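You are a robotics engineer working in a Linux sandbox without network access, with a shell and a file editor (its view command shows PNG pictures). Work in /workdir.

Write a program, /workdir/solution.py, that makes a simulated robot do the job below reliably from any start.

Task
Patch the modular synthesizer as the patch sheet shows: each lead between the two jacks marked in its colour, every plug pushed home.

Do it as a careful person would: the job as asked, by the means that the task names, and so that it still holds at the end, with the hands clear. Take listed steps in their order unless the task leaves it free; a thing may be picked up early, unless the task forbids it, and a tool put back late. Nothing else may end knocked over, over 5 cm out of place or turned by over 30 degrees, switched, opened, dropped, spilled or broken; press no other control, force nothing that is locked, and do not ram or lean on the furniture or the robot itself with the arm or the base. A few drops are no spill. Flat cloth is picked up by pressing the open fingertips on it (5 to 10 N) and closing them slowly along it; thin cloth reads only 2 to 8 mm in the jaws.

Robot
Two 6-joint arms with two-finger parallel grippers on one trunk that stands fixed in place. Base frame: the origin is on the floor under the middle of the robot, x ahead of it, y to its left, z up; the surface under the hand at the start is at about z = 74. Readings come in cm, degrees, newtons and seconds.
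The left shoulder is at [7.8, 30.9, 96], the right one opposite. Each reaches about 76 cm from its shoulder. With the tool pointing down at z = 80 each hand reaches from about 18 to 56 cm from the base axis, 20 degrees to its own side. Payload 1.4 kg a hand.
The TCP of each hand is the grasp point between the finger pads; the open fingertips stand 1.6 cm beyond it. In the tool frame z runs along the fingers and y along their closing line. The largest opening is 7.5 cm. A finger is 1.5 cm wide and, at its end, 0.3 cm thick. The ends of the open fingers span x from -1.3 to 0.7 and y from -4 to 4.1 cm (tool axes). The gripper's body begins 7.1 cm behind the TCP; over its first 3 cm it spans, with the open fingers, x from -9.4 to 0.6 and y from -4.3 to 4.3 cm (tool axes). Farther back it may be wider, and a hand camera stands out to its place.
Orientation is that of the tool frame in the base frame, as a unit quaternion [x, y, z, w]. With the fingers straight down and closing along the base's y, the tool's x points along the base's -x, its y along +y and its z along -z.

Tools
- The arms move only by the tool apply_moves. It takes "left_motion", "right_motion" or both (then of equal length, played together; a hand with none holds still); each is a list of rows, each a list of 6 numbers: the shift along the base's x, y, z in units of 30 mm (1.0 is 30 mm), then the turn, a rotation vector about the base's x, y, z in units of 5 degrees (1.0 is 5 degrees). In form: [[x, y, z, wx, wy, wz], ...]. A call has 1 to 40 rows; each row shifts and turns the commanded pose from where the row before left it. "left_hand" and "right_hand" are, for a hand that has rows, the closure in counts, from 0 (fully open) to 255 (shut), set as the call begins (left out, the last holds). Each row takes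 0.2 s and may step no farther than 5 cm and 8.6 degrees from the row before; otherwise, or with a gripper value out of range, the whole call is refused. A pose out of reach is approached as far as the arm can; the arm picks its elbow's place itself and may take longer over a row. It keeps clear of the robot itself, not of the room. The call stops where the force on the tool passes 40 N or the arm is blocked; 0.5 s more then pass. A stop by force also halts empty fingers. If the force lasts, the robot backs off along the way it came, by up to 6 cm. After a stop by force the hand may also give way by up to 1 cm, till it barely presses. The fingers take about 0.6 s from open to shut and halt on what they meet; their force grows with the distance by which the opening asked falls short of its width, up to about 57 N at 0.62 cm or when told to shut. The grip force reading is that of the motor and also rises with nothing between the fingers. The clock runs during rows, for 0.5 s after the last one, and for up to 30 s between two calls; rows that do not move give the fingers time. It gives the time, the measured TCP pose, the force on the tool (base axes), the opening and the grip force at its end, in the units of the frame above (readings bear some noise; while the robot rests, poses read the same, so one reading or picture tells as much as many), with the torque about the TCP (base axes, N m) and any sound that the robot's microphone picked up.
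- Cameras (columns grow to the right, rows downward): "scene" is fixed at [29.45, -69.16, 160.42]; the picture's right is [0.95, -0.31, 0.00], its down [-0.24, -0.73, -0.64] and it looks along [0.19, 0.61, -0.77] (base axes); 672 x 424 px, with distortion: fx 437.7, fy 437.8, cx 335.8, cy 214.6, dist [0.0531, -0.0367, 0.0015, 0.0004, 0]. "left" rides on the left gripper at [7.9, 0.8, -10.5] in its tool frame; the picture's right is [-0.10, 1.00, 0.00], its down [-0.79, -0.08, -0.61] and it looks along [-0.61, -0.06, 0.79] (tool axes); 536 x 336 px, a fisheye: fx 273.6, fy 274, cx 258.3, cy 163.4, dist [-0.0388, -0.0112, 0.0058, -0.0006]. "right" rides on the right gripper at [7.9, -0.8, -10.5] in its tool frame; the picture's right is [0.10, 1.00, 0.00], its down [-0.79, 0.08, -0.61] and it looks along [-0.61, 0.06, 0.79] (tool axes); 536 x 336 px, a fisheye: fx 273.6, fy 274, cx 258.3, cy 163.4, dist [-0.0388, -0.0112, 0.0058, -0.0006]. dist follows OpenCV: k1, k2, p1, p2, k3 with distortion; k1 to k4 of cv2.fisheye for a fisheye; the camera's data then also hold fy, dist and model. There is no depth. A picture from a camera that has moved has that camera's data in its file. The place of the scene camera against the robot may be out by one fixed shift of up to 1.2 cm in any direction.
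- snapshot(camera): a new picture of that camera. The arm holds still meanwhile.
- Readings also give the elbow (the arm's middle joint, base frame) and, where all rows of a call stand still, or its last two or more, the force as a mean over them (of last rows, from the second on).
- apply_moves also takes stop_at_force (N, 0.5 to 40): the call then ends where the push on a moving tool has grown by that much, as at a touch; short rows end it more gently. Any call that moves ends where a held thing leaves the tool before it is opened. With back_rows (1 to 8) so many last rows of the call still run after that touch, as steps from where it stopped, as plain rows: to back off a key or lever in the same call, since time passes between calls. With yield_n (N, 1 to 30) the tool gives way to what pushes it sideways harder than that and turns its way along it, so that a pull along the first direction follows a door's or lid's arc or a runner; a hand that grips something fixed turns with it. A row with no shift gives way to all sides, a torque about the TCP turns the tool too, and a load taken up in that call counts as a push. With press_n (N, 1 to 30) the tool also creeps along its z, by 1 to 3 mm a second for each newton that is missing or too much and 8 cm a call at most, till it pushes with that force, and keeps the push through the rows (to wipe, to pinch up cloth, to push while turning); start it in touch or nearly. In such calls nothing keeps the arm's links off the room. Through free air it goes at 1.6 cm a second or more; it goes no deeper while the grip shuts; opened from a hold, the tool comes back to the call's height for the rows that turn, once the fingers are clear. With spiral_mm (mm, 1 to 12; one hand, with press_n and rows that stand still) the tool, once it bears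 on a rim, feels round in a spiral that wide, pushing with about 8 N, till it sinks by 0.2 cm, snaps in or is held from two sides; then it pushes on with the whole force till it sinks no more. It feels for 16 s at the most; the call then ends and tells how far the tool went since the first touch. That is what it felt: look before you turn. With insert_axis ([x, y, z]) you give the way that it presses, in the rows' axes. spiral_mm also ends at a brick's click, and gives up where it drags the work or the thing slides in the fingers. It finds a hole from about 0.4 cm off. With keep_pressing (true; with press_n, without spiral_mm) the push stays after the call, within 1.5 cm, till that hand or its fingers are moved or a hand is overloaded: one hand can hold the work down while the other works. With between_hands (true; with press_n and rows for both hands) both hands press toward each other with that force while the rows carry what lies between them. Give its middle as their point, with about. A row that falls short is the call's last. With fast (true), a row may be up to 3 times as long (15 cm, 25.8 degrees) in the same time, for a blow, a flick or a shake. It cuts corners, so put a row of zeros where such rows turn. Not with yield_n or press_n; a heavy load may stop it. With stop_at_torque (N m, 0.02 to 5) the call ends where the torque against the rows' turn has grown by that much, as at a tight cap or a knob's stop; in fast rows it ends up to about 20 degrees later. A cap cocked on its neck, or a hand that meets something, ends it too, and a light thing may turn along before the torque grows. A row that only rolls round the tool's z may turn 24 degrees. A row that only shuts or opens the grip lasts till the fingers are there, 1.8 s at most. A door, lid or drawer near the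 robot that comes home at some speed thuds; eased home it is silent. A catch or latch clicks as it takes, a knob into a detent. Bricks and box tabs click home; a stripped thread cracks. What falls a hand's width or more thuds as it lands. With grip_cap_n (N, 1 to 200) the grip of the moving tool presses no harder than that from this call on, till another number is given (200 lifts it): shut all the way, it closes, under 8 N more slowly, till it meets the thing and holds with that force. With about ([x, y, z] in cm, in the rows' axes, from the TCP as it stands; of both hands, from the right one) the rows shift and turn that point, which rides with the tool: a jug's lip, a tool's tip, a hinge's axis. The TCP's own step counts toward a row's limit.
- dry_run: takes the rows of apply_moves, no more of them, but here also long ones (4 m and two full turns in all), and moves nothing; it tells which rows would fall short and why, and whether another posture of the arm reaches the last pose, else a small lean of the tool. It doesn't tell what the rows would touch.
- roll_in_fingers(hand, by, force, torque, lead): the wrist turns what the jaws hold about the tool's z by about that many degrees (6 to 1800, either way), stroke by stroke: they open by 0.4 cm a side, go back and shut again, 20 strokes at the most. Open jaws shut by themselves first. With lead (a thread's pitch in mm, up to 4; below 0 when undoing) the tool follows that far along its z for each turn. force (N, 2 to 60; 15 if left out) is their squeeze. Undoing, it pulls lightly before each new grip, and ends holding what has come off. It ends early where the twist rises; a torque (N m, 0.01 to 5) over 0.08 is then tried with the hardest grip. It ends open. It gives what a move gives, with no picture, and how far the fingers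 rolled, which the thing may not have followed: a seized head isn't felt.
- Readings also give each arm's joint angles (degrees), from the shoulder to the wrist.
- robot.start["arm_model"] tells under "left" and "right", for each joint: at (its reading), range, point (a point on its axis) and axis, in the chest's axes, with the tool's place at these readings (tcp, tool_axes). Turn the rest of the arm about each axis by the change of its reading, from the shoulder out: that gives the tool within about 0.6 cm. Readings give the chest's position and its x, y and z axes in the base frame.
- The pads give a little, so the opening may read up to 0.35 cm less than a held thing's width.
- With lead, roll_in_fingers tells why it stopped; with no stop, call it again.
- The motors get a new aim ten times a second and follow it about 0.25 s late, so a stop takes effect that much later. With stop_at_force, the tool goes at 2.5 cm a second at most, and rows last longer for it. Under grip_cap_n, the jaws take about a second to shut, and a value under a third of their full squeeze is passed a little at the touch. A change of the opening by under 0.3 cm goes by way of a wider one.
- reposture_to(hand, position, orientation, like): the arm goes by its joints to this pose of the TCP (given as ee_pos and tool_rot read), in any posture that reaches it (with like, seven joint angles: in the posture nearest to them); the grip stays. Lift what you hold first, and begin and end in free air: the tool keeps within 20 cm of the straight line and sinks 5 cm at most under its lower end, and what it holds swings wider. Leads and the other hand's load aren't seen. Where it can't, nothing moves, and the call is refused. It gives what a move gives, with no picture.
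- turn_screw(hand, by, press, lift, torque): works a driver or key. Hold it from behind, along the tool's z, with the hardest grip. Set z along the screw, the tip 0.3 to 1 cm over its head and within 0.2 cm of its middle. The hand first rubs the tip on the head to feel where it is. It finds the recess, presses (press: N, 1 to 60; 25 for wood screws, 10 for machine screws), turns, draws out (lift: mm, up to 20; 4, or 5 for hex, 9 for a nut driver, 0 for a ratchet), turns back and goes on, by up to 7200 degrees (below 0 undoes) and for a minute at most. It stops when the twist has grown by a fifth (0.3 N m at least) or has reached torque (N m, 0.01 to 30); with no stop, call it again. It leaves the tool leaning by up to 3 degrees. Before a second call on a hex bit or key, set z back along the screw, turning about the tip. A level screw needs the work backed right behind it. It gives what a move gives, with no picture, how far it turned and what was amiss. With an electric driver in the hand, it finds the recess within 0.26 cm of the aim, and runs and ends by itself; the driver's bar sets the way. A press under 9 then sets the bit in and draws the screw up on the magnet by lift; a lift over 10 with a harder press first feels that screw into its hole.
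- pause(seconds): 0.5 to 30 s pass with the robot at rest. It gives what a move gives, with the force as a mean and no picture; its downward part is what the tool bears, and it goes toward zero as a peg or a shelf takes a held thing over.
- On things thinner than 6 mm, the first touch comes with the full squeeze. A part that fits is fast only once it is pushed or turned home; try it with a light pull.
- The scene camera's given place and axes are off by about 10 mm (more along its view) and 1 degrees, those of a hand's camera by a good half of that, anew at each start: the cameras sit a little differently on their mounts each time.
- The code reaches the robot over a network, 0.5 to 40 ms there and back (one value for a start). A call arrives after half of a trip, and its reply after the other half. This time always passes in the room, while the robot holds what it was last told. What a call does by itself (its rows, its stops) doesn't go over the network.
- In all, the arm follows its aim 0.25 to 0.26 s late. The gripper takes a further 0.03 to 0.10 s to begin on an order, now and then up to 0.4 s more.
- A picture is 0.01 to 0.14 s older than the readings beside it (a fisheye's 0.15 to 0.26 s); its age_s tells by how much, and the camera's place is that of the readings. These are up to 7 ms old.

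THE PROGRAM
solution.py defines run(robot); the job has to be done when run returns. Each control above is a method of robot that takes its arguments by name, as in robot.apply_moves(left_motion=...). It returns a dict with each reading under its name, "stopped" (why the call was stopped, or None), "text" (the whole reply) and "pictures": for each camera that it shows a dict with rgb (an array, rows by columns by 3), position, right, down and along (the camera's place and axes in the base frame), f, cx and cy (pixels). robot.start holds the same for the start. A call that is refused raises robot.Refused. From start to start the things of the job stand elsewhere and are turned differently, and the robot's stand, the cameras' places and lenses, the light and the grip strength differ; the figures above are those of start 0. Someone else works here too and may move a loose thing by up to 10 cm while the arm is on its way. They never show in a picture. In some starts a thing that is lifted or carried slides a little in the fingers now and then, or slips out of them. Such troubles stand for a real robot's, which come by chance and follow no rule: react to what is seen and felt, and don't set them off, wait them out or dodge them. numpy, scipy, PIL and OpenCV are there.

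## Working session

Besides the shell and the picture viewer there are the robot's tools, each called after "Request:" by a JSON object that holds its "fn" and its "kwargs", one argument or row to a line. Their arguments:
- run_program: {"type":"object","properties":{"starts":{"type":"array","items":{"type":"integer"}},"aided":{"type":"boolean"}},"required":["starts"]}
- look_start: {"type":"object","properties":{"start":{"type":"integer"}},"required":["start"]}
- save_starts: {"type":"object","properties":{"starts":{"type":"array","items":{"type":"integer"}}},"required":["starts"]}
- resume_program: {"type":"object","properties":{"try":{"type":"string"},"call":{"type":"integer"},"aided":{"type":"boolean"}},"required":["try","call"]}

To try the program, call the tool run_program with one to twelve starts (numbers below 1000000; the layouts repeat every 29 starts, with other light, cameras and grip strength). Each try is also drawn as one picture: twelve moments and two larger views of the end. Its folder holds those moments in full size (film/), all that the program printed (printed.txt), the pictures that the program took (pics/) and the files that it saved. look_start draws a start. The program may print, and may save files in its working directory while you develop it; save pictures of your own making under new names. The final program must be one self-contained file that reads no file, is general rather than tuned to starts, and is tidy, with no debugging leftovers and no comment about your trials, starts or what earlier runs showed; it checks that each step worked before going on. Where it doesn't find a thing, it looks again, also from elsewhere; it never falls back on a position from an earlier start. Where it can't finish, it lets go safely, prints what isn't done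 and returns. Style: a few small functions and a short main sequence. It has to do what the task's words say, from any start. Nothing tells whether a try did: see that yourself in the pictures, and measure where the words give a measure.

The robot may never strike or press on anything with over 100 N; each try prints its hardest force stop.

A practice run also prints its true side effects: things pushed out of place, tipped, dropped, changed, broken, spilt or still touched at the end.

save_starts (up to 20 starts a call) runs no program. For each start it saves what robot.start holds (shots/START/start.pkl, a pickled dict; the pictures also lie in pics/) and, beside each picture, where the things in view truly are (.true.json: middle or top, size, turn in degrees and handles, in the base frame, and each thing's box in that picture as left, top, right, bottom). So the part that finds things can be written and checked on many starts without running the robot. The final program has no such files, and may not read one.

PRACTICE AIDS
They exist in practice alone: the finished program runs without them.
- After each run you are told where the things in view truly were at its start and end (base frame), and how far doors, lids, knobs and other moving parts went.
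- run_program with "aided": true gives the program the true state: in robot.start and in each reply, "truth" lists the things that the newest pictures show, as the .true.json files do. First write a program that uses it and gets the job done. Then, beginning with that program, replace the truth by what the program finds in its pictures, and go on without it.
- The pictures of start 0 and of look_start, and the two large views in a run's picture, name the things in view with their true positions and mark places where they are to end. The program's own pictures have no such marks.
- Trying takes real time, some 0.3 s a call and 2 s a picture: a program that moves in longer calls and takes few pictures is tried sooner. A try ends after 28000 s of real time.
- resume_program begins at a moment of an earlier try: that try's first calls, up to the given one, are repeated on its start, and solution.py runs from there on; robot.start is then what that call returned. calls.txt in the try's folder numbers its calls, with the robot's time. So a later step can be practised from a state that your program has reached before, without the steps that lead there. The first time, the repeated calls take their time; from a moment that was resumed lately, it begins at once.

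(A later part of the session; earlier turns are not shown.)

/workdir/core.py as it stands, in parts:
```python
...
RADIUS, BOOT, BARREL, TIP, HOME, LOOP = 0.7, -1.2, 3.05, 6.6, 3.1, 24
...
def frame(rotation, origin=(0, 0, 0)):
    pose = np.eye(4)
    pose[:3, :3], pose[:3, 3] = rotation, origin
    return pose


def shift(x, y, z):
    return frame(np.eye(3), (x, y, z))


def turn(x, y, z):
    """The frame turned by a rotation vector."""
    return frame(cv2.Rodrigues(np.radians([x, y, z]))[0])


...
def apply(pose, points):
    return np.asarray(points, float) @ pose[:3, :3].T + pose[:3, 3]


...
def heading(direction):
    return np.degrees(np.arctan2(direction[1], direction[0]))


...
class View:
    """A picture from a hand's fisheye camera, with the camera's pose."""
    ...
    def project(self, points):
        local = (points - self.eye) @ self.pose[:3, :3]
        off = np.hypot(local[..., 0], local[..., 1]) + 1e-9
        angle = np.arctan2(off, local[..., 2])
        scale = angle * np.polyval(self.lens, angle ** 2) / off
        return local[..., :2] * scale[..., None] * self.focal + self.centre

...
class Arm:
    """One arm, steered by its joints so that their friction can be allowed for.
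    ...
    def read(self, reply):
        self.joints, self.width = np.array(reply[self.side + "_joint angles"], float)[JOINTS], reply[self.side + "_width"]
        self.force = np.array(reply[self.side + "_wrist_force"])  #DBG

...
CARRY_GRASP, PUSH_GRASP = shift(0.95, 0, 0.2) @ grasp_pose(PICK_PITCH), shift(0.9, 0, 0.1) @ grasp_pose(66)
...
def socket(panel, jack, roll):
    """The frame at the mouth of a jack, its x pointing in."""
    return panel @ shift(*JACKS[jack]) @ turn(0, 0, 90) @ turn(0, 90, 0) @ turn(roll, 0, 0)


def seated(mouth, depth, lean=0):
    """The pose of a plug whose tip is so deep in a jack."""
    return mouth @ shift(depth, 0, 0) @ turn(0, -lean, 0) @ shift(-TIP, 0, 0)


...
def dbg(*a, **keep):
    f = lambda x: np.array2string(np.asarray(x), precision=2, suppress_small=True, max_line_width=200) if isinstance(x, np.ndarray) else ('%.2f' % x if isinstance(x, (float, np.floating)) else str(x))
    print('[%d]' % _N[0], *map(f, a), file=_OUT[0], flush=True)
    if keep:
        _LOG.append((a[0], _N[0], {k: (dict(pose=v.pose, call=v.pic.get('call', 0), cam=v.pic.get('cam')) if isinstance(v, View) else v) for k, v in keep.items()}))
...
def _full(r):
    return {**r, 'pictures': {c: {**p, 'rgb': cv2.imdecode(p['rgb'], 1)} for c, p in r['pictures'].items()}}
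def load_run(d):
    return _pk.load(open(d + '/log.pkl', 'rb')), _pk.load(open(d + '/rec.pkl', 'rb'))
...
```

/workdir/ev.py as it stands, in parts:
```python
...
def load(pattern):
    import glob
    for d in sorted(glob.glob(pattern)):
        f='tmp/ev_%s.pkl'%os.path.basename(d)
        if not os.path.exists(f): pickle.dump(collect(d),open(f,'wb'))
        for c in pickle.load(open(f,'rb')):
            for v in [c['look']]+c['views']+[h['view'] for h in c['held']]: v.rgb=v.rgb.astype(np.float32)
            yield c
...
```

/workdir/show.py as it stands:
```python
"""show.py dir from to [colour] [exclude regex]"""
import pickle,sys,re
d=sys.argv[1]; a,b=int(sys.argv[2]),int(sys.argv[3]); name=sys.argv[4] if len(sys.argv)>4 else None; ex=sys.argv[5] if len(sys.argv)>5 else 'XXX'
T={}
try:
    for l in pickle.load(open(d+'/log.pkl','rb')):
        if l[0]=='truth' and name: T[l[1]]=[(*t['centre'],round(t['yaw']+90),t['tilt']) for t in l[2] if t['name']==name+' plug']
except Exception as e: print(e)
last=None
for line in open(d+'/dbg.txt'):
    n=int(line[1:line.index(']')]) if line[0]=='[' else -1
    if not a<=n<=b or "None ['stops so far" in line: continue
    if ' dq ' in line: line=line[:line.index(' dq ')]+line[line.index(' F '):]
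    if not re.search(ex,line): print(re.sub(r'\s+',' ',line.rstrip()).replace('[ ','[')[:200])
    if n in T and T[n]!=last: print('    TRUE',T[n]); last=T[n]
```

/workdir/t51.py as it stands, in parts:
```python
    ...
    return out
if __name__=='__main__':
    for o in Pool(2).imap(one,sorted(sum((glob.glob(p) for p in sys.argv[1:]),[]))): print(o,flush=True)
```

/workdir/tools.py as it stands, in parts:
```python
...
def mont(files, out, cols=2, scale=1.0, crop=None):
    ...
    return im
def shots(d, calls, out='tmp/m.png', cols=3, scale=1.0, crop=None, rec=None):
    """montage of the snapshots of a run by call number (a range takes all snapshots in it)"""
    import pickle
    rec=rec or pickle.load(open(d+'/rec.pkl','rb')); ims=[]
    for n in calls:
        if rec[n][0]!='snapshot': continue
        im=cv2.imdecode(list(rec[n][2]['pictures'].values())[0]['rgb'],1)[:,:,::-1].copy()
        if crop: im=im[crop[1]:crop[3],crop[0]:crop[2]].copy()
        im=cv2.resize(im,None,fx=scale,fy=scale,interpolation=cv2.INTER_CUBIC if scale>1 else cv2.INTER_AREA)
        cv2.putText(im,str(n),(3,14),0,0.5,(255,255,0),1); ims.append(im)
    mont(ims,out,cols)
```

```bash
cd /workdir; python3 - <<'EOF'
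from core import *
np.set_printoptions(suppress=True,linewidth=160)
log,rec=load_run('runs/031_start24')
print(rec[122][2]['text'][:400])
log,rec=load_run('runs/030_start24')
for n in (532,533,546-1,667,668):
    r=rec[n][2]; print(n, rec[n][0], list(rec[n][1]), r.get('clock'), r.get('left_joint angles'), r.get('left_ee_pos'), r['left_elbow'],r['right_ee_pos'], r['right_elbow'])
for n in (533,545):
  m=np.array(rec[n][1]['left_motion']); p=np.array(rec[n-1][2]['left_ee_pos'])+3*np.cumsum(m[:,:3],0)
  print(np.c_[np.arange(len(p))+1,p,m[:,3:]*5].round(1)[-14:])
EOF
python3 show.py runs/030_start24 528 548 none 'errors|spot'
```

```text
clock: 240.9
left_ee_pos: [37.49, -16.74, 85.49]
left_tool_rot: [0.325, 0.915, -0.066, 0.229]
left_wrist_force: [-3.4, 5.8, -1.1]
left_mean force: [-3.78, 5.56, -0.97]
left_moment: [0.08, 0.05, -0.06]
left_width: 3.15
left_gripper_force: 0.1
left_joint angles: [57.7, 58.3, 0.0, 47.6, 48.2, 100.0, 16.3]
left_elbow: [19.11, 9.43, 110.09]
right_ee_pos: [25.56, -52.49, 99.81]
right_tool_rot: [0.211, 0
532 apply_moves ['right_motion'] 989.7 [-45.1, 7.9, 0.0, 91.3, 79.5, 88.6, -20.3] [24.38, 50.03, 100.02] [10.12, 34.02, 122.19] [25.06, -52.39, 99.89] [10.66, -34.8, 122.09]
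533 apply_moves ['left_motion', 'left_hand'] 995.6 [40.9, 59.3, 0.0, 17.7, 79.2, 96.8, 8.3] [46.84, -3.65, 97.11] [24.71, 13.88, 109.51] [25.1, -52.41, 99.91] [10.66, -34.8, 122.09]
545 apply_moves ['left_motion', 'left_hand'] 1024.6 [58.3, 56.5, 0.0, 54.0, 44.8, 98.9, 14.3] [36.29, -16.16, 83.97] [18.65, 9.36, 110.34] [25.09, -52.31, 99.92] [10.28, -34.65, 121.82]
667 apply_moves ['right_motion'] 1271.5 [-45.3, 8.2, 0.0, 90.8, 79.6, 88.9, -20.4] [24.41, 50.3, 100.08] [9.94, 34.13, 122.11] [25.32, -52.38, 99.6] [10.41, -34.98, 121.99]
668 apply_moves ['left_motion', 'left_hand'] 1277.8 [50.4, 60.7, 0.0, 19.9, 75.2, 98.1, 11.6] [41.59, -10.8, 95.14] [21.79, 10.54, 109.09] [25.34, -52.43, 99.63] [10.69, -34.97, 121.83]
[[ 24.   49.6   2.6  96.4  -0.6  -0.8  -2.3]
 [ 25.   48.5  -0.4  96.   -0.6  -0.7  -2.3]
 [ 26.   47.2  -3.4  95.6  -0.7  -0.7  -2.3]
 [ 27.   45.6  -6.2  95.2  -0.8  -0.6  -2.3]
 [ 28.   43.9  -9.   94.8  -0.8  -0.6  -2.3]
 [ 29.   41.9 -11.7  94.4  -0.9  -0.5  -2.3]
 [ 30.   39.7 -14.3  94.   -0.9  -0.5  -2.3]
 [ 31.   37.3 -16.7  93.5  -0.9  -0.4  -2.3]
 [ 32.   37.1 -16.5  94.6  -0.4  -0.3  -0. ]
 [ 33.   37.6 -17.2  91.8   0.    0.    0. ]
 [ 34.   37.6 -17.2  88.7   0.    0.    0. ]
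 [ 35.   37.2 -16.6  85.6   0.    0.    0. ]
 [ 36.   37.2 -16.6  85.6   0.    0.    0. ]
 [ 37.   37.2 -16.6  85.6   0.    0.    0. ]]
[[ 24.   49.8   2.4  96.7  -0.6  -0.8  -2.2]
 [ 25.   48.7  -0.6  96.3  -0.6  -0.7  -2.2]
 [ 26.   47.3  -3.5  95.9  -0.7  -0.7  -2.2]
 [ 27.   45.8  -6.4  95.5  -0.8  -0.6  -2.2]
 [ 28.   44.   -9.2  95.1  -0.8  -0.6  -2.2]
 [ 29.   42.1 -11.9  94.7  -0.9  -0.5  -2.3]
 [ 30.   39.9 -14.4  94.2  -0.9  -0.5  -2.3]
 [ 31.   37.5 -16.8  93.8  -0.9  -0.4  -2.3]
 [ 32.   37.4 -16.6  94.8  -0.3  -0.2  -0. ]
 [ 33.   37.8 -17.3  92.    0.1   0.    0. ]
 [ 34.   37.8 -17.3  89.    0.1   0.    0. ]
 [ 35.   37.4 -16.7  85.8   0.1   0.    0. ]
 [ 36.   37.4 -16.7  85.8   0.    0.    0. ]
 [ 37.   37.4 -16.7  85.8   0.    0.    0. ]]
[528] marks 19
    TRUE []
[528] final
[528] final
[528] seen yellow 2 [0.77 0.9 ]
[528] seen yellow 4 [0.53 0.69]
[528] seen purple 6 [0.76 0.23]
[528] seen blue 13 [0.82 0.73]
[528] seen blue 9 [0.63 0.28]
[528] seen red 8 [0.73 0.25]
[528] seen red 10 [0.79 0.86]
[528] seen orange 15 [0.56 0.79]
[528] seen orange 14 [0.51 0.72]
[528] seen green 11 [0.78 0.7 ]
[528] seen green 12 [0.65 0.72]
[529] move left 12 [24.79 51.86 100.11] err [-0.21 -0.14 0.11] [-0.02 0.04 0.34] F [3.4 3.4 2.3] w 7.49
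[530] move right 13 [33.59 -15.32 99.34] err [-0.11 0.15 0.34] [0.31 -0.76 0.28] F [1.3 0. 0.6] w 7.51
[531] marks 23
[531] lookout purple right 1
[531] plan [4.08 -37.08 75.6 ] -41.32 [(281, 'right', 5, 15, (0, 0)), (270, 'left', 5, 0, (0, 0))]
[532] move right 10 [24.62 -51.91 100.06] err [-0.38 0.09 0.06] [-0.06 0.11 -0.3 ] F [-2.7 3.7 -3.1] w 7.51
[533] !! apply_moves None ["left hand out of reach, approached as far as the arm can: row 27 (row 27: the arm can't take that pose from this posture; short by 3.5 cm and 2.0 degrees)"]
[533] TROUBLE the left arm stopped short
[535] move left 5 [43.51 -3.73 100.51] err [-0.08 0.41 -1.92] [0.98 0.26 0.56] F [3.9 -4.1 -0.2] w 2.44
[537] move left 12 [32.42 23.53 99. ] err [0.12 -0.02 -0. ] [-0.04 -0.29 0.03] F [5.2 -2.7 2.8] w 7.51
[538] marks 18
[539] move left 6 [31.81 9.47 98.54] err [-0.28 -0.08 -0.46] [0.17 0.23 -0.07] F [-5.5 6.3 -4.4] w 7.51
[540] marks 19
[540] final
[540] final
[540] seen yellow 2 [0.78 0.84]
[540] seen yellow 4 [0.55 0.68]
[540] seen purple 6 [0.75 0.23]
[540] seen blue 13 [0.82 0.77]
[540] seen blue 9 [0.66 0.24]
[540] seen red 8 [0.78 0.21]
[540] seen red 10 [0.73 0.86]
[540] seen orange 15 [0.59 0.76]
[540] seen orange 14 [0.48 0.71]
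[540] seen green 11 [0.78 0.63]
[540] seen green 12 [0.63 0.71]
[541] move left 12 [24.93 51.62 100.32] err [-0.07 -0.38 0.32] [-0.38 -0.11 0.12] F [4.4 2.7 0.6] w 7.51
[542] move right 13 [33.91 -15.68 98.83] err [0.21 -0.2 -0.17] [0.08 -0.32 0.2 ] F [5.8 2. 3. ] w 7.51
[543] marks 24
[543] lookout purple right 1
[543] plan [4.11 -37.05 75.6 ] -40.99 [(281, 'right', 5, 15, (0, 0)), (270, 'left', 5, 0, (0, 0))]
[544] move right 10 [24.57 -51.79 100.05] err [-0.43 0.21 0.05] [-0.13 -0.02 -0.28] F [-4.3 4.5 -3.5] w 7.51
[545] move left 35 [35.73 -16.56 84.64] err [-0.9 0.31 -0.96] [1.02 0.63 -0.59] F [-4.7 4.7 -2.7] w 3.24
[546] marks 0
[546] plug 0.00 [40.06 -21.46 75.44] [0.02 -1.92 0. ] -41.88
[546] TROUBLE the purple plug is not where it was
[548] move left 8 [32.49 -16.75 94.61] err [0.04 0.01 -0.39] [0.14 0.1 -0.19] F [-5. 9.4 -4.1] w 2.44
```

```bash
cd /workdir; python3 show.py runs/030_start41 101 126 purple 'errors|spot' | cut -c1-170; python3 show.py runs/030_start104 98 122 purple 'errors|spot'| cut -c1-170
```

```text
[101] marks 32
    TRUE [(47.7, 6.6, 80.7, -26, 35), (45.6, -18.5, 75.7, -71, 83)]
[101] lookout purple right 1
[101] plan [-5.82 -36.18 75.6 ] -49.15 [(275, 'left', 5, -10, (0, 0)), (311, 'right', 5, 50, (0, 0))]
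[102] move right 13 [24.82 -52.25 100.63] err [-0.18 -0.25 0.63] [0.03 -0.19 -0.33] F [4.8 -4.2 2.6] w 7.47
[103] move left 32 [40.62 -11.71 85.58] err [-0.46 -0.33 -0.02] [0.07 0.14 -0.23] F [0.9 -0.7 2.4] w 3.20
[104] marks 0
[104] plug 0.90 [45.09 -15.97 76.24] [0.03 3.56 -0. ] -47.96
[105] move left 5 [43.45 -14.58 81.72] err [-0.47 0.09 -0.02] [0.53 0.52 -0.11] F [-2.7 0.8 1.9] w 3.20
[106] marks 0
[106] plug 0.82 [45.23 -15.87 76.12] [0.05 3.48 -0. ] -47.62
[107] move left 8 [45.36 -15.9 77.49] err [0.2 -0.11 0.58] [-0.24 -0.47 -0.22] F [0.2 -1.2 4.1] w 3.20
    TRUE [(47.7, 6.6, 80.7, -26, 35), (45.5, -18.5, 75.7, -63, 84)]
[108] move left 3 [44.97 -16.05 76.95] err [-0.19 -0.26 0.34] [-0.08 -0.2 -0.27] F [0.7 1.1 3. ] w 1.81
    TRUE [(47.7, 6.6, 80.7, -26, 35), (45.5, -18.5, 75.7, -58, 86)]
[109] poise 0
    TRUE [(47.7, 6.6, 80.7, -26, 35), (45.7, -18.5, 75.7, -55, 86)]
[110] move left 33 [42.13 16.15 89.17] err [0.04 -0.01 -0.4 ] [0.29 -0.2 -0. ] F [-9.8 0.6 -1.8] w 1.24
    TRUE [(47.7, 6.6, 80.7, -26, 35), (42.6, 15.1, 86.7, -39, 32)]
[111] marks 19
[111] held 0.76 True 1.24 [0.51 0.01 0.92] [52.67 0.23] tip [-4.58 0.15 -0.58]
[111] try 0
[112] move left 4 [44.64 16.26 86.08] err [0.12 -0.1 0.09] [0.19 -0.5 -0.32] F [0.7 -1.9 1.7] w 1.24
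    TRUE [(47.7, 6.6, 80.7, -26, 35), (45.3, 15.0, 83.8, -38, 36)]
[113] marks 21
[113] held 0.86 True 1.24 [-0.99 0.04 1.24] [48.54 -0.37] tip [0.93 -0.35 0.42]
[113] trim [-0.35 0.42] [-0.33 0.34]
[114] trim [0.13 -0.08] [1.2 0.43]
    TRUE [(47.7, 6.6, 80.7, -26, 35), (44.8, 15.3, 83.5, -38, 35)]
[115] trim [0.07 -0.06] [-0.41 -0.46]
[116] trim [-0.11 0.21] [0.3 -0.46]
    TRUE [(47.7, 6.6, 80.7, -26, 35), (45.2, 15.2, 83.5, -38, 36)]
[117] trim [-0.09 0.17] [0.94 -0.46]
[119] move left 3 [44.61 16.39 85.38] err [-0.21 -0.11 0.2 ] [0.05 0.19 0. ] F [-11.6 1.9 -0.2] w 1.24
    TRUE [(47.7, 6.6, 80.7, -26, 35), (45.2, 15.2, 83.0, -38, 35)]
[120] marks 19
[120] held 0.69 True 1.24 [-1.19 0.06 1.29] [48.61 -0.18] tip [1.75 0.04 -0.17]
[121] move left 2 [44.61 16.42 85.31] err [-0.41 -0.05 0.57] [0.05 0.19 -0. ] F [-12.3 2. 1.1] w 1.24
[122] marks 19
[122] held 0.71 True 1.24 [-1.13 0.07 1.28] [48.63 -0.19] tip [1.7 0.03 -0.17]
[125] move left 7 [45.31 16.35 84.2 ] err [-0.01 -0.04 -0.04] [-0.03 0.17 0.12] F [9. -1.9 0.1] w 2.49
    TRUE [(47.7, 6.7, 80.7, -26, 35), (45.1, 15.0, 82.0, 3, 51)]
[125] regrip [0.03 -0.03 -0.04 -0.11 0.15 0.09]
[126] TROUBLE the purple plug did not stay in its jack
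    TRUE [(47.7, 6.7, 80.7, -26, 35), (44.8, 15.0, 81.7, 4, 58)]
[98] marks 35
    TRUE [(49.3, 1.2, 80.7, -24, 35), (48.6, -34.4, 74.9, -77, 81)]
[98] lookout purple right 1
[98] plan [-6.08 -46.08 75.6 ] -62.40 [(379, 'right', 5, 40, (0, 0))]
[99] move right 17 [46.51 -26.09 85.46] err [-0.03 0.07 -0.13] [0.14 -0.1 -0.11] F [-0.6 0.6 2.1] w 3.23
[100] marks 0
[100] plug 0.92 [49.58 -31.14 75.48] [0.01 6.47 -0. ] -62.14
[101] move right 5 [48.62 -29.47 80.92] err [-0.14 0.13 -0.06] [0.5 0.21 0.22] F [-0.6 1.1 3. ] w 3.23
[102] marks 0
[102] plug 0.97 [49.3 -31.3 75.47] [0.02 7.77 -0. ] -62.13
[103] move right 8 [49.31 -31.21 76.35] err [0.05 -0. 0.09] [0.1 0.02 0.17] F [1.4 -0.4 4.6] w 3.23
    TRUE [(49.3, 1.2, 80.7, -24, 35), (48.6, -34.4, 74.9, -76, 81)]
[104] move right 2 [49.3 -31.21 76.04] err [0.04 -0. 0.08] [0.17 -0.11 0.03] F [0.3 -0.6 3.6] w 1.79
    TRUE [(49.3, 1.2, 80.7, -24, 35), (48.5, -34.4, 74.9, -77, 81)]
[105] poise 0
    TRUE [(49.3, 1.2, 80.7, -24, 35), (48.7, -34.4, 74.9, -76, 81)]
[106] move right 32 [43.91 9.21 89.58] err [0.21 -0.25 0.13] [-0.24 -0.57 0.1 ] F [-9.4 -6.1 -1.5] w 1.29
    TRUE [(49.3, 1.2, 80.7, -24, 35), (44.1, 8.7, 86.8, -86, 29)]
[107] marks 26
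[107] held 0.70 True 1.29 [-0.5 -0.09 0.81] [48.98 0.39] tip [-3.53 -0.57 0.48]
[107] try 0
[108] move right 4 [45.64 10.12 86.98] err [0.23 0.2 0.27] [0.4 -0.58 0.33] F [-9.8 -6.1 -0.5] w 1.29
    TRUE [(49.3, 1.2, 80.7, -24, 35), (45.9, 9.8, 84.6, -86, 31)]
[109] marks 26
[109] held 0.68 True 1.29 [0.34 -0.02 0.69] [47.93 0.86] tip [-1.51 0.42 0.44]
[109] trim [0.42 0.44] [-1.18 -0.62]
[110] trim [0.13 0.2 ] [0.39 -0.74]
    TRUE [(49.3, 1.2, 80.7, -24, 35), (45.4, 9.7, 84.7, -86, 29)]
[111] trim [-0.23 -0.09] [-0. -0.74]
    TRUE [(49.3, 1.2, 80.7, -24, 35), (45.1, 9.6, 84.7, -86, 28)]
[112] trim [-0.06 -0.02] [-1.12 -0.74]
    TRUE [(49.3, 1.2, 80.7, -24, 35), (45.2, 9.7, 84.8, -86, 29)]
[113] move right 6 [46.73 10.17 85.26] err [-0.45 0.01 1.32] [1.12 1.33 0.3 ] F [-10.4 -5.5 1.7] w 1.29
    TRUE [(49.3, 1.2, 80.7, -24, 35), (46.5, 9.7, 83.0, -87, 28)]
[114] marks 26
[114] held 0.61 True 1.29 [-0.66 -0.1 0.82] [48.38 1.34] tip [1.2 0.13 -0.28]
[117] move right 10 [46.86 10.23 84.04] err [0.03 -0.12 -0.52] [-0.36 0.62 -0.02] F [11. 7.5 -0.9] w 2.38
    TRUE [(49.3, 1.2, 80.7, -24, 35), (43.4, 11.0, 74.7, 59, 90)]
[117] regrip [0.44 -0.28 -0.14 -0.14 0.36 -0.61]
[118] TROUBLE the purple plug did not stay in its jack
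    TRUE [(49.3, 1.2, 80.7, -24, 35), (43.2, 11.4, 74.7, 55, 90)]
[120] move right 9 [43.51 10.12 94.86] err [0.03 -0.14 -0.14] [-0.05 0.33 -0.21] F [-0.5 -2.3 -3.9] w 2.37
[122] move right 22 [24.91 -51.97 100.12] err [-0.09 0.03 0.12] [-0.5 0.38 -0.03] F [4.2 -3.8 3.6] w 2.37
```

```bash
cd /workdir; cat > t62.py <<'EOF'
"""dataset of picks and in-hand views with truth -> tmp/held.pkl"""
from core import *
import core,sys,glob,pickle,re
np.set_printoptions(suppress=True,linewidth=200,precision=2)
out=[]
for d in sys.argv[1:]:
    log,rec=load_run(d); L=open(d+'/dbg.txt').read()
    panel=[l[2]['panel'] for l in log if l[0]=='panel'][-1]
    T={l[1]:l[2] for l in log if l[0]=='truth'}
    def truth(n):
        while n not in T and n>0: n-=1
        return T[n]
    # offset of my frame from home plugs
    offs=[]
    for m in re.finditer(r'\[(\d+)\] HOME (\w+) (\d+)',L):
        c=apply(seated(socket(panel,int(m[3]),0),HOME),(2.7,0,0))
        ts=[np.array(t['centre']) for t in truth(int(m[1])+1) if t['name']==m[2]+' plug']
        if ts:
            t=min(ts,key=lambda t:norm(t-c))
            if norm(t-c)<2.5: offs.append(t-c)
    off=np.median(offs,0); print(d,off,np.std(offs,0))
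    cur=None
    for l in log:
        if l[0]=='plug':
            e=l[2]; c=apply(e['plug'],(2.7,0,0))+off
            ts=[t for t in truth(l[1]) if t['name']==e['colour']+' plug']
            t=min(ts,key=lambda t:norm(t['centre']-c)) if ts else None
            if t and norm(t['centre']-c)>3: t=None
            if cur is None or cur['held'] or l[1]-cur['picks'][-1]['n']>2: cur=dict(d=d,colour=e['colour'],picks=[],held=[],panel=panel,off=off); out.append(cur)
            cur['picks'].append(dict(n=l[1],e=e,t=t,after=[[x for x in truth(l[1]+k) if x['name']==e['colour']+' plug'] for k in (1,2,3)]))
        if l[0]=='held' and cur:
            e=l[2]; c=apply(e['plug'],(2.7,0,0))+off
            ts=[t for t in truth(l[1]) if t['name']==e['colour']+' plug']
            t=min(ts,key=lambda t:norm(t['centre']-c)) if ts else None
            if t and norm(t['centre']-c)>3: t=None
            cur['held'].append(dict(n=l[1],e=e,t=t,pic=core._full(rec[e['v']['call']][2])['pictures'][e['v']['cam']]))
            if len(cur['held'])==1:
                n=cur['picks'][-1]['n']; s=e['v']['cam']
                class R: start=core._full(rec[0][2])
                a=Arm(R,s); a.read(rec[n-1][2]); m=re.findall(r'\[(\d+)\] +errors %s \[([^\]]*)\]'%s,L); a.errors=np.array([[float(x) for x in r.split()] for k,r in m if int(k)<=n][-1])
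                a.read(rec[n+3][2]); cur['grip']=a.pose
                for p in cur['picks']: p['pic']=core._full(rec[p['e']['v']['call']][2])['pictures'][s]
out=[o for o in out if o['held']]
pickle.dump(out,open('tmp/held.pkl','wb')); print(len(out))
EOF
python3 t62.py runs/030_start* runs/029_start*; python3 -c "
import pickle
o=pickle.load(open('/workdir/tmp/held.pkl','rb')); print(o[0]['held'][0]['t'])"
```

```text
runs/030_start104 [-0.18 -1.06  0.11] [0.35 0.08 0.03]
runs/030_start15 [0.23 1.49 0.11] [0.31 0.07 0.03]
runs/030_start19 [0.8  1.38 0.11] [0.31 0.08 0.03]
runs/030_start21 [-0.23  1.7   0.11] [0.59 0.13 0.03]
runs/030_start23 [-0.48 -0.22  0.11] [0.07 0.03 0.05]
runs/030_start24 [-0.54 -0.63  0.11] [0.07 0.04 0.03]
runs/030_start26 [-0.56 -0.87  0.11] [0.15 0.05 0.03]
runs/030_start27 [-0.    0.15  0.11] [0.1  0.04 0.03]
runs/030_start28 [0.01 0.43 0.11] [0.04 0.   0.03]
runs/030_start38 [-0.18  0.88  0.11] [0.16 0.02 0.03]
runs/030_start41 [ 0.17 -1.22  0.11] [0.25 0.04 0.03]
runs/030_start94 [-0.23  0.73  0.11] [0.17 0.06 0.05]
runs/029_start11 [-0.43  0.12  0.11] [0.04 0.03 0.05]
runs/029_start12 [ 0.08 -0.94  0.11] [0.14 0.04 0.03]
runs/029_start14 [0.   0.56 0.11] [0.33 0.07 0.03]
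runs/029_start16 [-0.33  1.61  0.11] [0.32 0.04 0.03]
runs/029_start18 [-0.15  0.86  0.11] [0.24 0.03 0.03]
runs/029_start20 [-0.53  1.64  0.11] [0.64 0.11 0.03]
runs/029_start22 [-0.38 -0.16  0.11] [0.11 0.02 0.03]
runs/029_start25 [0.13 0.37 0.11] [0.17 0.05 0.03]
runs/029_start8 [0.24 0.76 0.11] [0.22 0.07 0.03]
runs/029_start89 [-0.12  0.34  0.11] [0.26 0.04 0.03]
runs/029_start9 [-0.15  0.78  0.11] [0.15 0.05 0.03]
runs/029_start93 [ 0.18 -0.22  0.11] [0.27 0.07 0.03]
298
{'name': 'yellow plug', 'centre': [43.2, 20.6, 87.1], 'size': [1.4, 1.4, 7.8], 'yaw': -91.0, 'tilt': 35, 'foot_top_z': [83.4, 90.7]}
```

```bash
cd /workdir; python3 - <<'EOF'
import re
s=open('t62.py').read()
s=s.replace("if norm(t-c)<2.5: offs.append(t-c)","if norm(t-c)<2.5: offs.append(np.r_[t-c,c])")
s=s.replace("off=np.median(offs,0); print(d,off,np.std(offs,0))","""O=np.array(offs); mid=O[:,3:].mean(0); ang=-np.polyfit(O[:,4],O[:,0],1)[0]
    W=shift(*mid+O[:,:3].mean(0))@turn(0,0,np.degrees(ang))@shift(*-mid); off=O[:,:3].mean(0)""")
s=s.replace("apply(e['plug'],(2.7,0,0))+off","apply(W@e['plug'],(2.7,0,0))").replace("off=off)","W=W)")
open('t62.py','w').write(s)
EOF
python3 t62.py runs/030_start* runs/029_start*; cat > t63.py <<'EOF'
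from core import *
import pickle
np.set_printoptions(suppress=True,linewidth=200,precision=2)
D=pickle.load(open('tmp/held.pkl','rb'))
def true_held(o,h):
    """true along, z, tilt of tool over plug"""
    e=h['e']; t=h['t']
    if t is None: return None
    p=e['plug']; hd=heading(p[:,0]); est_tilt=90+np.degrees(np.arcsin(p[2,0]))
    q=shift(*apply(inv(o['W']),t['centre']))@frame(p[:3,:3])
    ax=np.cross((0,0,1),p[:3,0]); ax/=norm(ax)
    q=shift(*q[:3,3])@turn(*ax*(est_tilt-t['tilt']))@frame(p[:3,:3])@shift(-2.7,0,0)
    return q
def params(plug,tool):
    g=inv(plug)@tool; return np.r_[g[0,3],g[2,3],np.degrees(np.arcsin(g[0,2]))]
if __name__=='__main__':
  rows=[]
  for o in D:
    p=o['picks'][-1]; h=o['held'][0]; q=true_held(o,h)
    if q is None or p['t'] is None or len(o['picks'])<2: continue
    pl=p['e']['plug']; tl=-np.degrees(np.arcsin(pl[2,0]))
    a=min(p['after'][2],key=lambda t:norm(np.subtract(t['centre'],p['t']['centre'])))
    prior=params(pl,o['grip']); est=params(h['e']['plug'],h['e']['tool']); tr=params(q,h['e']['tool'])
    rows.append((o['d'][5:],o['colour'],h['n'],tl,90-p['t']['tilt'],90-a['tilt'],*prior,*est,*tr))
  A=np.array([r[3:] for r in rows])
  print(len(A),'tilt est-true',np.mean(A[:,0]-A[:,1]),np.std(A[:,0]-A[:,1]))
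  print('true',A[:,9:].mean(0),A[:,9:].std(0)); print('prior-true',(A[:,3:6]-A[:,9:]).mean(0),(A[:,3:6]-A[:,9:]).std(0)); print('est-true',(A[:,6:9]-A[:,9:]).mean(0),(A[:,6:9]-A[:,9:]).std(0))
  for r,a in zip(rows,A):
    if abs(a[0])>3 or a[1]>2 or abs(a[11]-48.5)>3 or abs(a[6]-a[9])>.7 or abs(a[3]-a[9])>.8: print('%-14s %-7s %4d'%r[:3],'tilt %5.1f %2d %2d'%tuple(a[:3]),'prior',a[3:6].round(1),'est',a[6:9].round(1),'true',a[9:].round(1))
EOF
python3 t63.py
```

```text
298
245 tilt est-true 0.4110325481534776 2.3810653338385377
true [ 0.52  0.9  48.71] [0.42 0.17 2.13]
prior-true [-0.13  0.06 -0.5 ] [0.34 0.18 7.67]
est-true [ 0.13  0.04 -0.04] [0.31 0.1  2.42]
030_start104   yellow    24 tilt   3.1  0  0 prior [ 0.1  0.8 51.9] est [ 0.5  1.  48.6] true [ 0.3  0.8 48.7]
030_start104   purple   107 tilt   7.8  9  9 prior [-0.1  0.6 55.9] est [-0.5  0.8 49. ] true [ 0.2  0.7 53.1]
030_start15    blue     182 tilt   1.8  0  0 prior [ 0.6  1.  42.2] est [-0.1  1.  48.4] true [-0.3  1.1 47.5]
030_start19    yellow    24 tilt   3.7  0  0 prior [ 0.5  0.9 53. ] est [ 0.9  1.  48.9] true [ 0.9  0.9 48.9]
030_start19    yellow    54 tilt   3.4  0  0 prior [ 0.3  0.9 52.3] est [ 0.8  1.1 49. ] true [ 0.3  1.1 48.3]
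030_start19    red      269 tilt   3.2  0 -1 prior [ 0.2  0.8 52.3] est [ 0.7  1.  49.1] true [ 0.6  0.9 47.7]
030_start19    red      297 tilt   3.1  0  0 prior [ 0.   0.7 51.9] est [ 0.6  1.  48.5] true [ 0.2  1.  47.6]
030_start19    green    325 tilt   3.8  0  0 prior [ 0.3  1.  53. ] est [ 0.9  1.  48.7] true [ 0.7  1.  48.7]
030_start19    green    355 tilt   1.6  1  2 prior [ 0.7  1.  42.1] est [-0.8  1.1 48.5] true [ 0.2  0.8 51.2]
030_start21    green    355 tilt   0.8  0  0 prior [ 0.8  1.3 41.9] est [ 0.9  1.2 52.9] true [ 0.7  1.2 51.7]
030_start23    purple   133 tilt  -4.0  0  0 prior [ 0.3  0.9 45.1] est [ 0.7  0.9 48. ] true [ 0.3  0.9 47.4]
030_start23    green    390 tilt   0.7  0  0 prior [1.  1.  0.1] est [-1.4  0.6 48.4] true [-0.4  0.2 54.3]
030_start24    green    457 tilt   0.7  2  7 prior [ 0.6  1.1 47.7] est [ 1.   0.5 48.3] true [ 0.8  0.6 55.8]
030_start26    green    377 tilt   2.2  0 -1 prior [  1.3   1.9 -13.2] est [-1.1  1.1 48.7] true [-1.   1.  48.9]
030_start27    green    363 tilt   1.0  2  7 prior [ 0.4  1.  47.6] est [ 1.   0.5 48.4] true [ 0.9  0.6 55.4]
030_start28    purple   126 tilt   5.5  9  1 prior [-0.2  0.5 53.6] est [ 0.4  0.5 48.7] true [ 0.2  0.5 48.1]
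030_start41    purple   111 tilt   3.5  7  4 prior [-0.1  0.8 52. ] est [ 0.5  0.9 52.7] true [ 0.3  0.9 51.3]
030_start41    green    539 tilt   0.7  0  0 prior [ 0.7  1.  41.8] est [-0.1  0.9 48.8] true [-0.3  1.  47.9]
030_start41    purple   739 tilt  -1.3  1  1 prior [ 0.4  0.3 44.8] est [ 0.2  0.4 48. ] true [ 2.3  0.  49. ]
030_start41    purple   974 tilt   9.0 12 13 prior [ 0.4  0.8 54.5] est [ 1.3  0.2 50.9] true [ 1.3  0.7 53.5]
030_start41    purple  1091 tilt   9.5 11  6 prior [ 0.1  0.4 54.3] est [-0.8  0.7 48.3] true [ 0.2  0.4 51.6]
030_start41    purple  1230 tilt   1.8 17 14 prior [ 0.4  0.4 47.9] est [-0.3  0.2 47.4] true [ 0.4 -0.2 61.7]
030_start41    purple  1342 tilt   2.3 18 17 prior [ 0.4  0.4 48.2] est [-1.   0.7 36.7] true [ 0.3 -0.2 62.4]
030_start41    purple  1455 tilt   5.2 15 15 prior [-0.1  0.6 53.5] est [-0.8  0.5 48.2] true [ 0.8  0.5 51.6]
030_start41    purple  1577 tilt  12.5 14 13 prior [-0.4  0.6 60.2] est [-1.2  0.8 48.4] true [ 0.2  0.5 61. ]
030_start94    green    378 tilt   1.2  3 -1 prior [ 0.8  1.1 42. ] est [ 1.5  0.9 47.8] true [ 1.3  0.8 47.6]
029_start16    yellow    63 tilt   1.7  0  0 prior [ 1.   1.  42.4] est [ 0.3  0.9 48.6] true [-0.   0.9 48.8]
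029_start16    purple   122 tilt  -0.6  3  3 prior [-0.   0.8 47.8] est [ 0.1  0.9 48. ] true [ 0.   0.9 49.4]
029_start16    green    372 tilt   1.1  1  5 prior [ 1.   1.  48.2] est [ 1.5  0.6 48.6] true [ 1.2  0.7 53.6]
029_start20    green    379 tilt   0.1  1  5 prior [ 1.2  1.2 47.7] est [ 1.5  0.7 51. ] true [ 1.2  0.8 53.4]
029_start22    green    349 tilt   3.5  0  0 prior [ 0.4  0.9 51.6] est [ 0.4  1.  48.6] true [ 0.3  0.9 48.3]
029_start22    green    379 tilt   0.4  1  5 prior [ 1.1  1.2 47.7] est [ 1.5  0.5 48.4] true [ 1.2  0.6 53.7]
029_start8     purple   185 tilt  -0.9  3  3 prior [-0.   1.  47.4] est [-0.3  1.1 48.5] true [ 0.2  1.  49.5]
029_start89    yellow    24 tilt   3.3  0  0 prior [ 0.2  0.8 52.1] est [ 0.8  0.9 48.9] true [ 0.4  0.9 47.5]
029_start89    purple   135 tilt  -3.0  0  0 prior [-0.   0.9 45.1] est [ 0.3  1.  48. ] true [ 0.1  1.  47.4]
029_start89    green    442 tilt   5.0  8  6 prior [0.9 1.4 4.8] est [ 1.6  0.6 53.2] true [ 1.4  0.7 56.3]
029_start9     green    342 tilt   3.7  0  0 prior [ 0.4  1.  52.5] est [ 0.7  1.  48.8] true [ 0.5  0.9 48.5]
029_start9     green    488 tilt   1.6  1  7 prior [ 1.6  1.1 42.7] est [ 2.1  0.6 52.3] true [ 1.7  0.7 56.2]
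029_start93    red      262 tilt   3.0  0  0 prior [ 0.5  1.  51.8] est [ 1.1  1.  49.4] true [ 0.8  0.8 47.9]
029_start93    green    410 tilt   3.7  0 -1 prior [ 0.3  0.8 52.2] est [ 0.7  1.  48.5] true [ 0.5  0.9 48.4]
```

```bash
cd /workdir; cat > t64.py <<'EOF'
from t63 import *
from tools import *
want=[('030_start104',107),('030_start24',457),('030_start27',363),('030_start41',111),('029_start22',379),('029_start9',488),('030_start19',355),('030_start23',390),
('030_start28',126),('030_start23',133),('030_start41',539),('029_start89',135),('030_start19',325),('030_start19',269),('030_start15',182),('030_start19',24)]
ims=[]
for d,n in want:
    o=[o for o in D if o['d'].endswith(d) and o['held'][0]['n']==n][0]; h=o['held'][0]; v=View(h['pic'],h['e']['v']['pose'])
    c=v.project(apply(h['e']['tool']@inv(CARRY_GRASP),(0,0,0))).round().astype(int)
    im=v.rgb[c[1]-36:c[1]+36,c[0]-36:c[0]+36,::-1]; im=np.clip(255*(im/255)**.7,0,255).astype(np.uint8)
    im=cv2.resize(im,None,fx=5,fy=5,interpolation=cv2.INTER_CUBIC); tr=params(true_held(o,h),h['e']['tool'])
    cv2.putText(im,'%s %d a%.1f z%.1f p%.0f'%(d[1:3]+d[9:],n,*tr),(3,14),0,.5,(255,255,0)); ims.append(im)
mont(ims,'tmp/m.png',4)
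EOF
python3 t64.py
```

```text
(no output)
```

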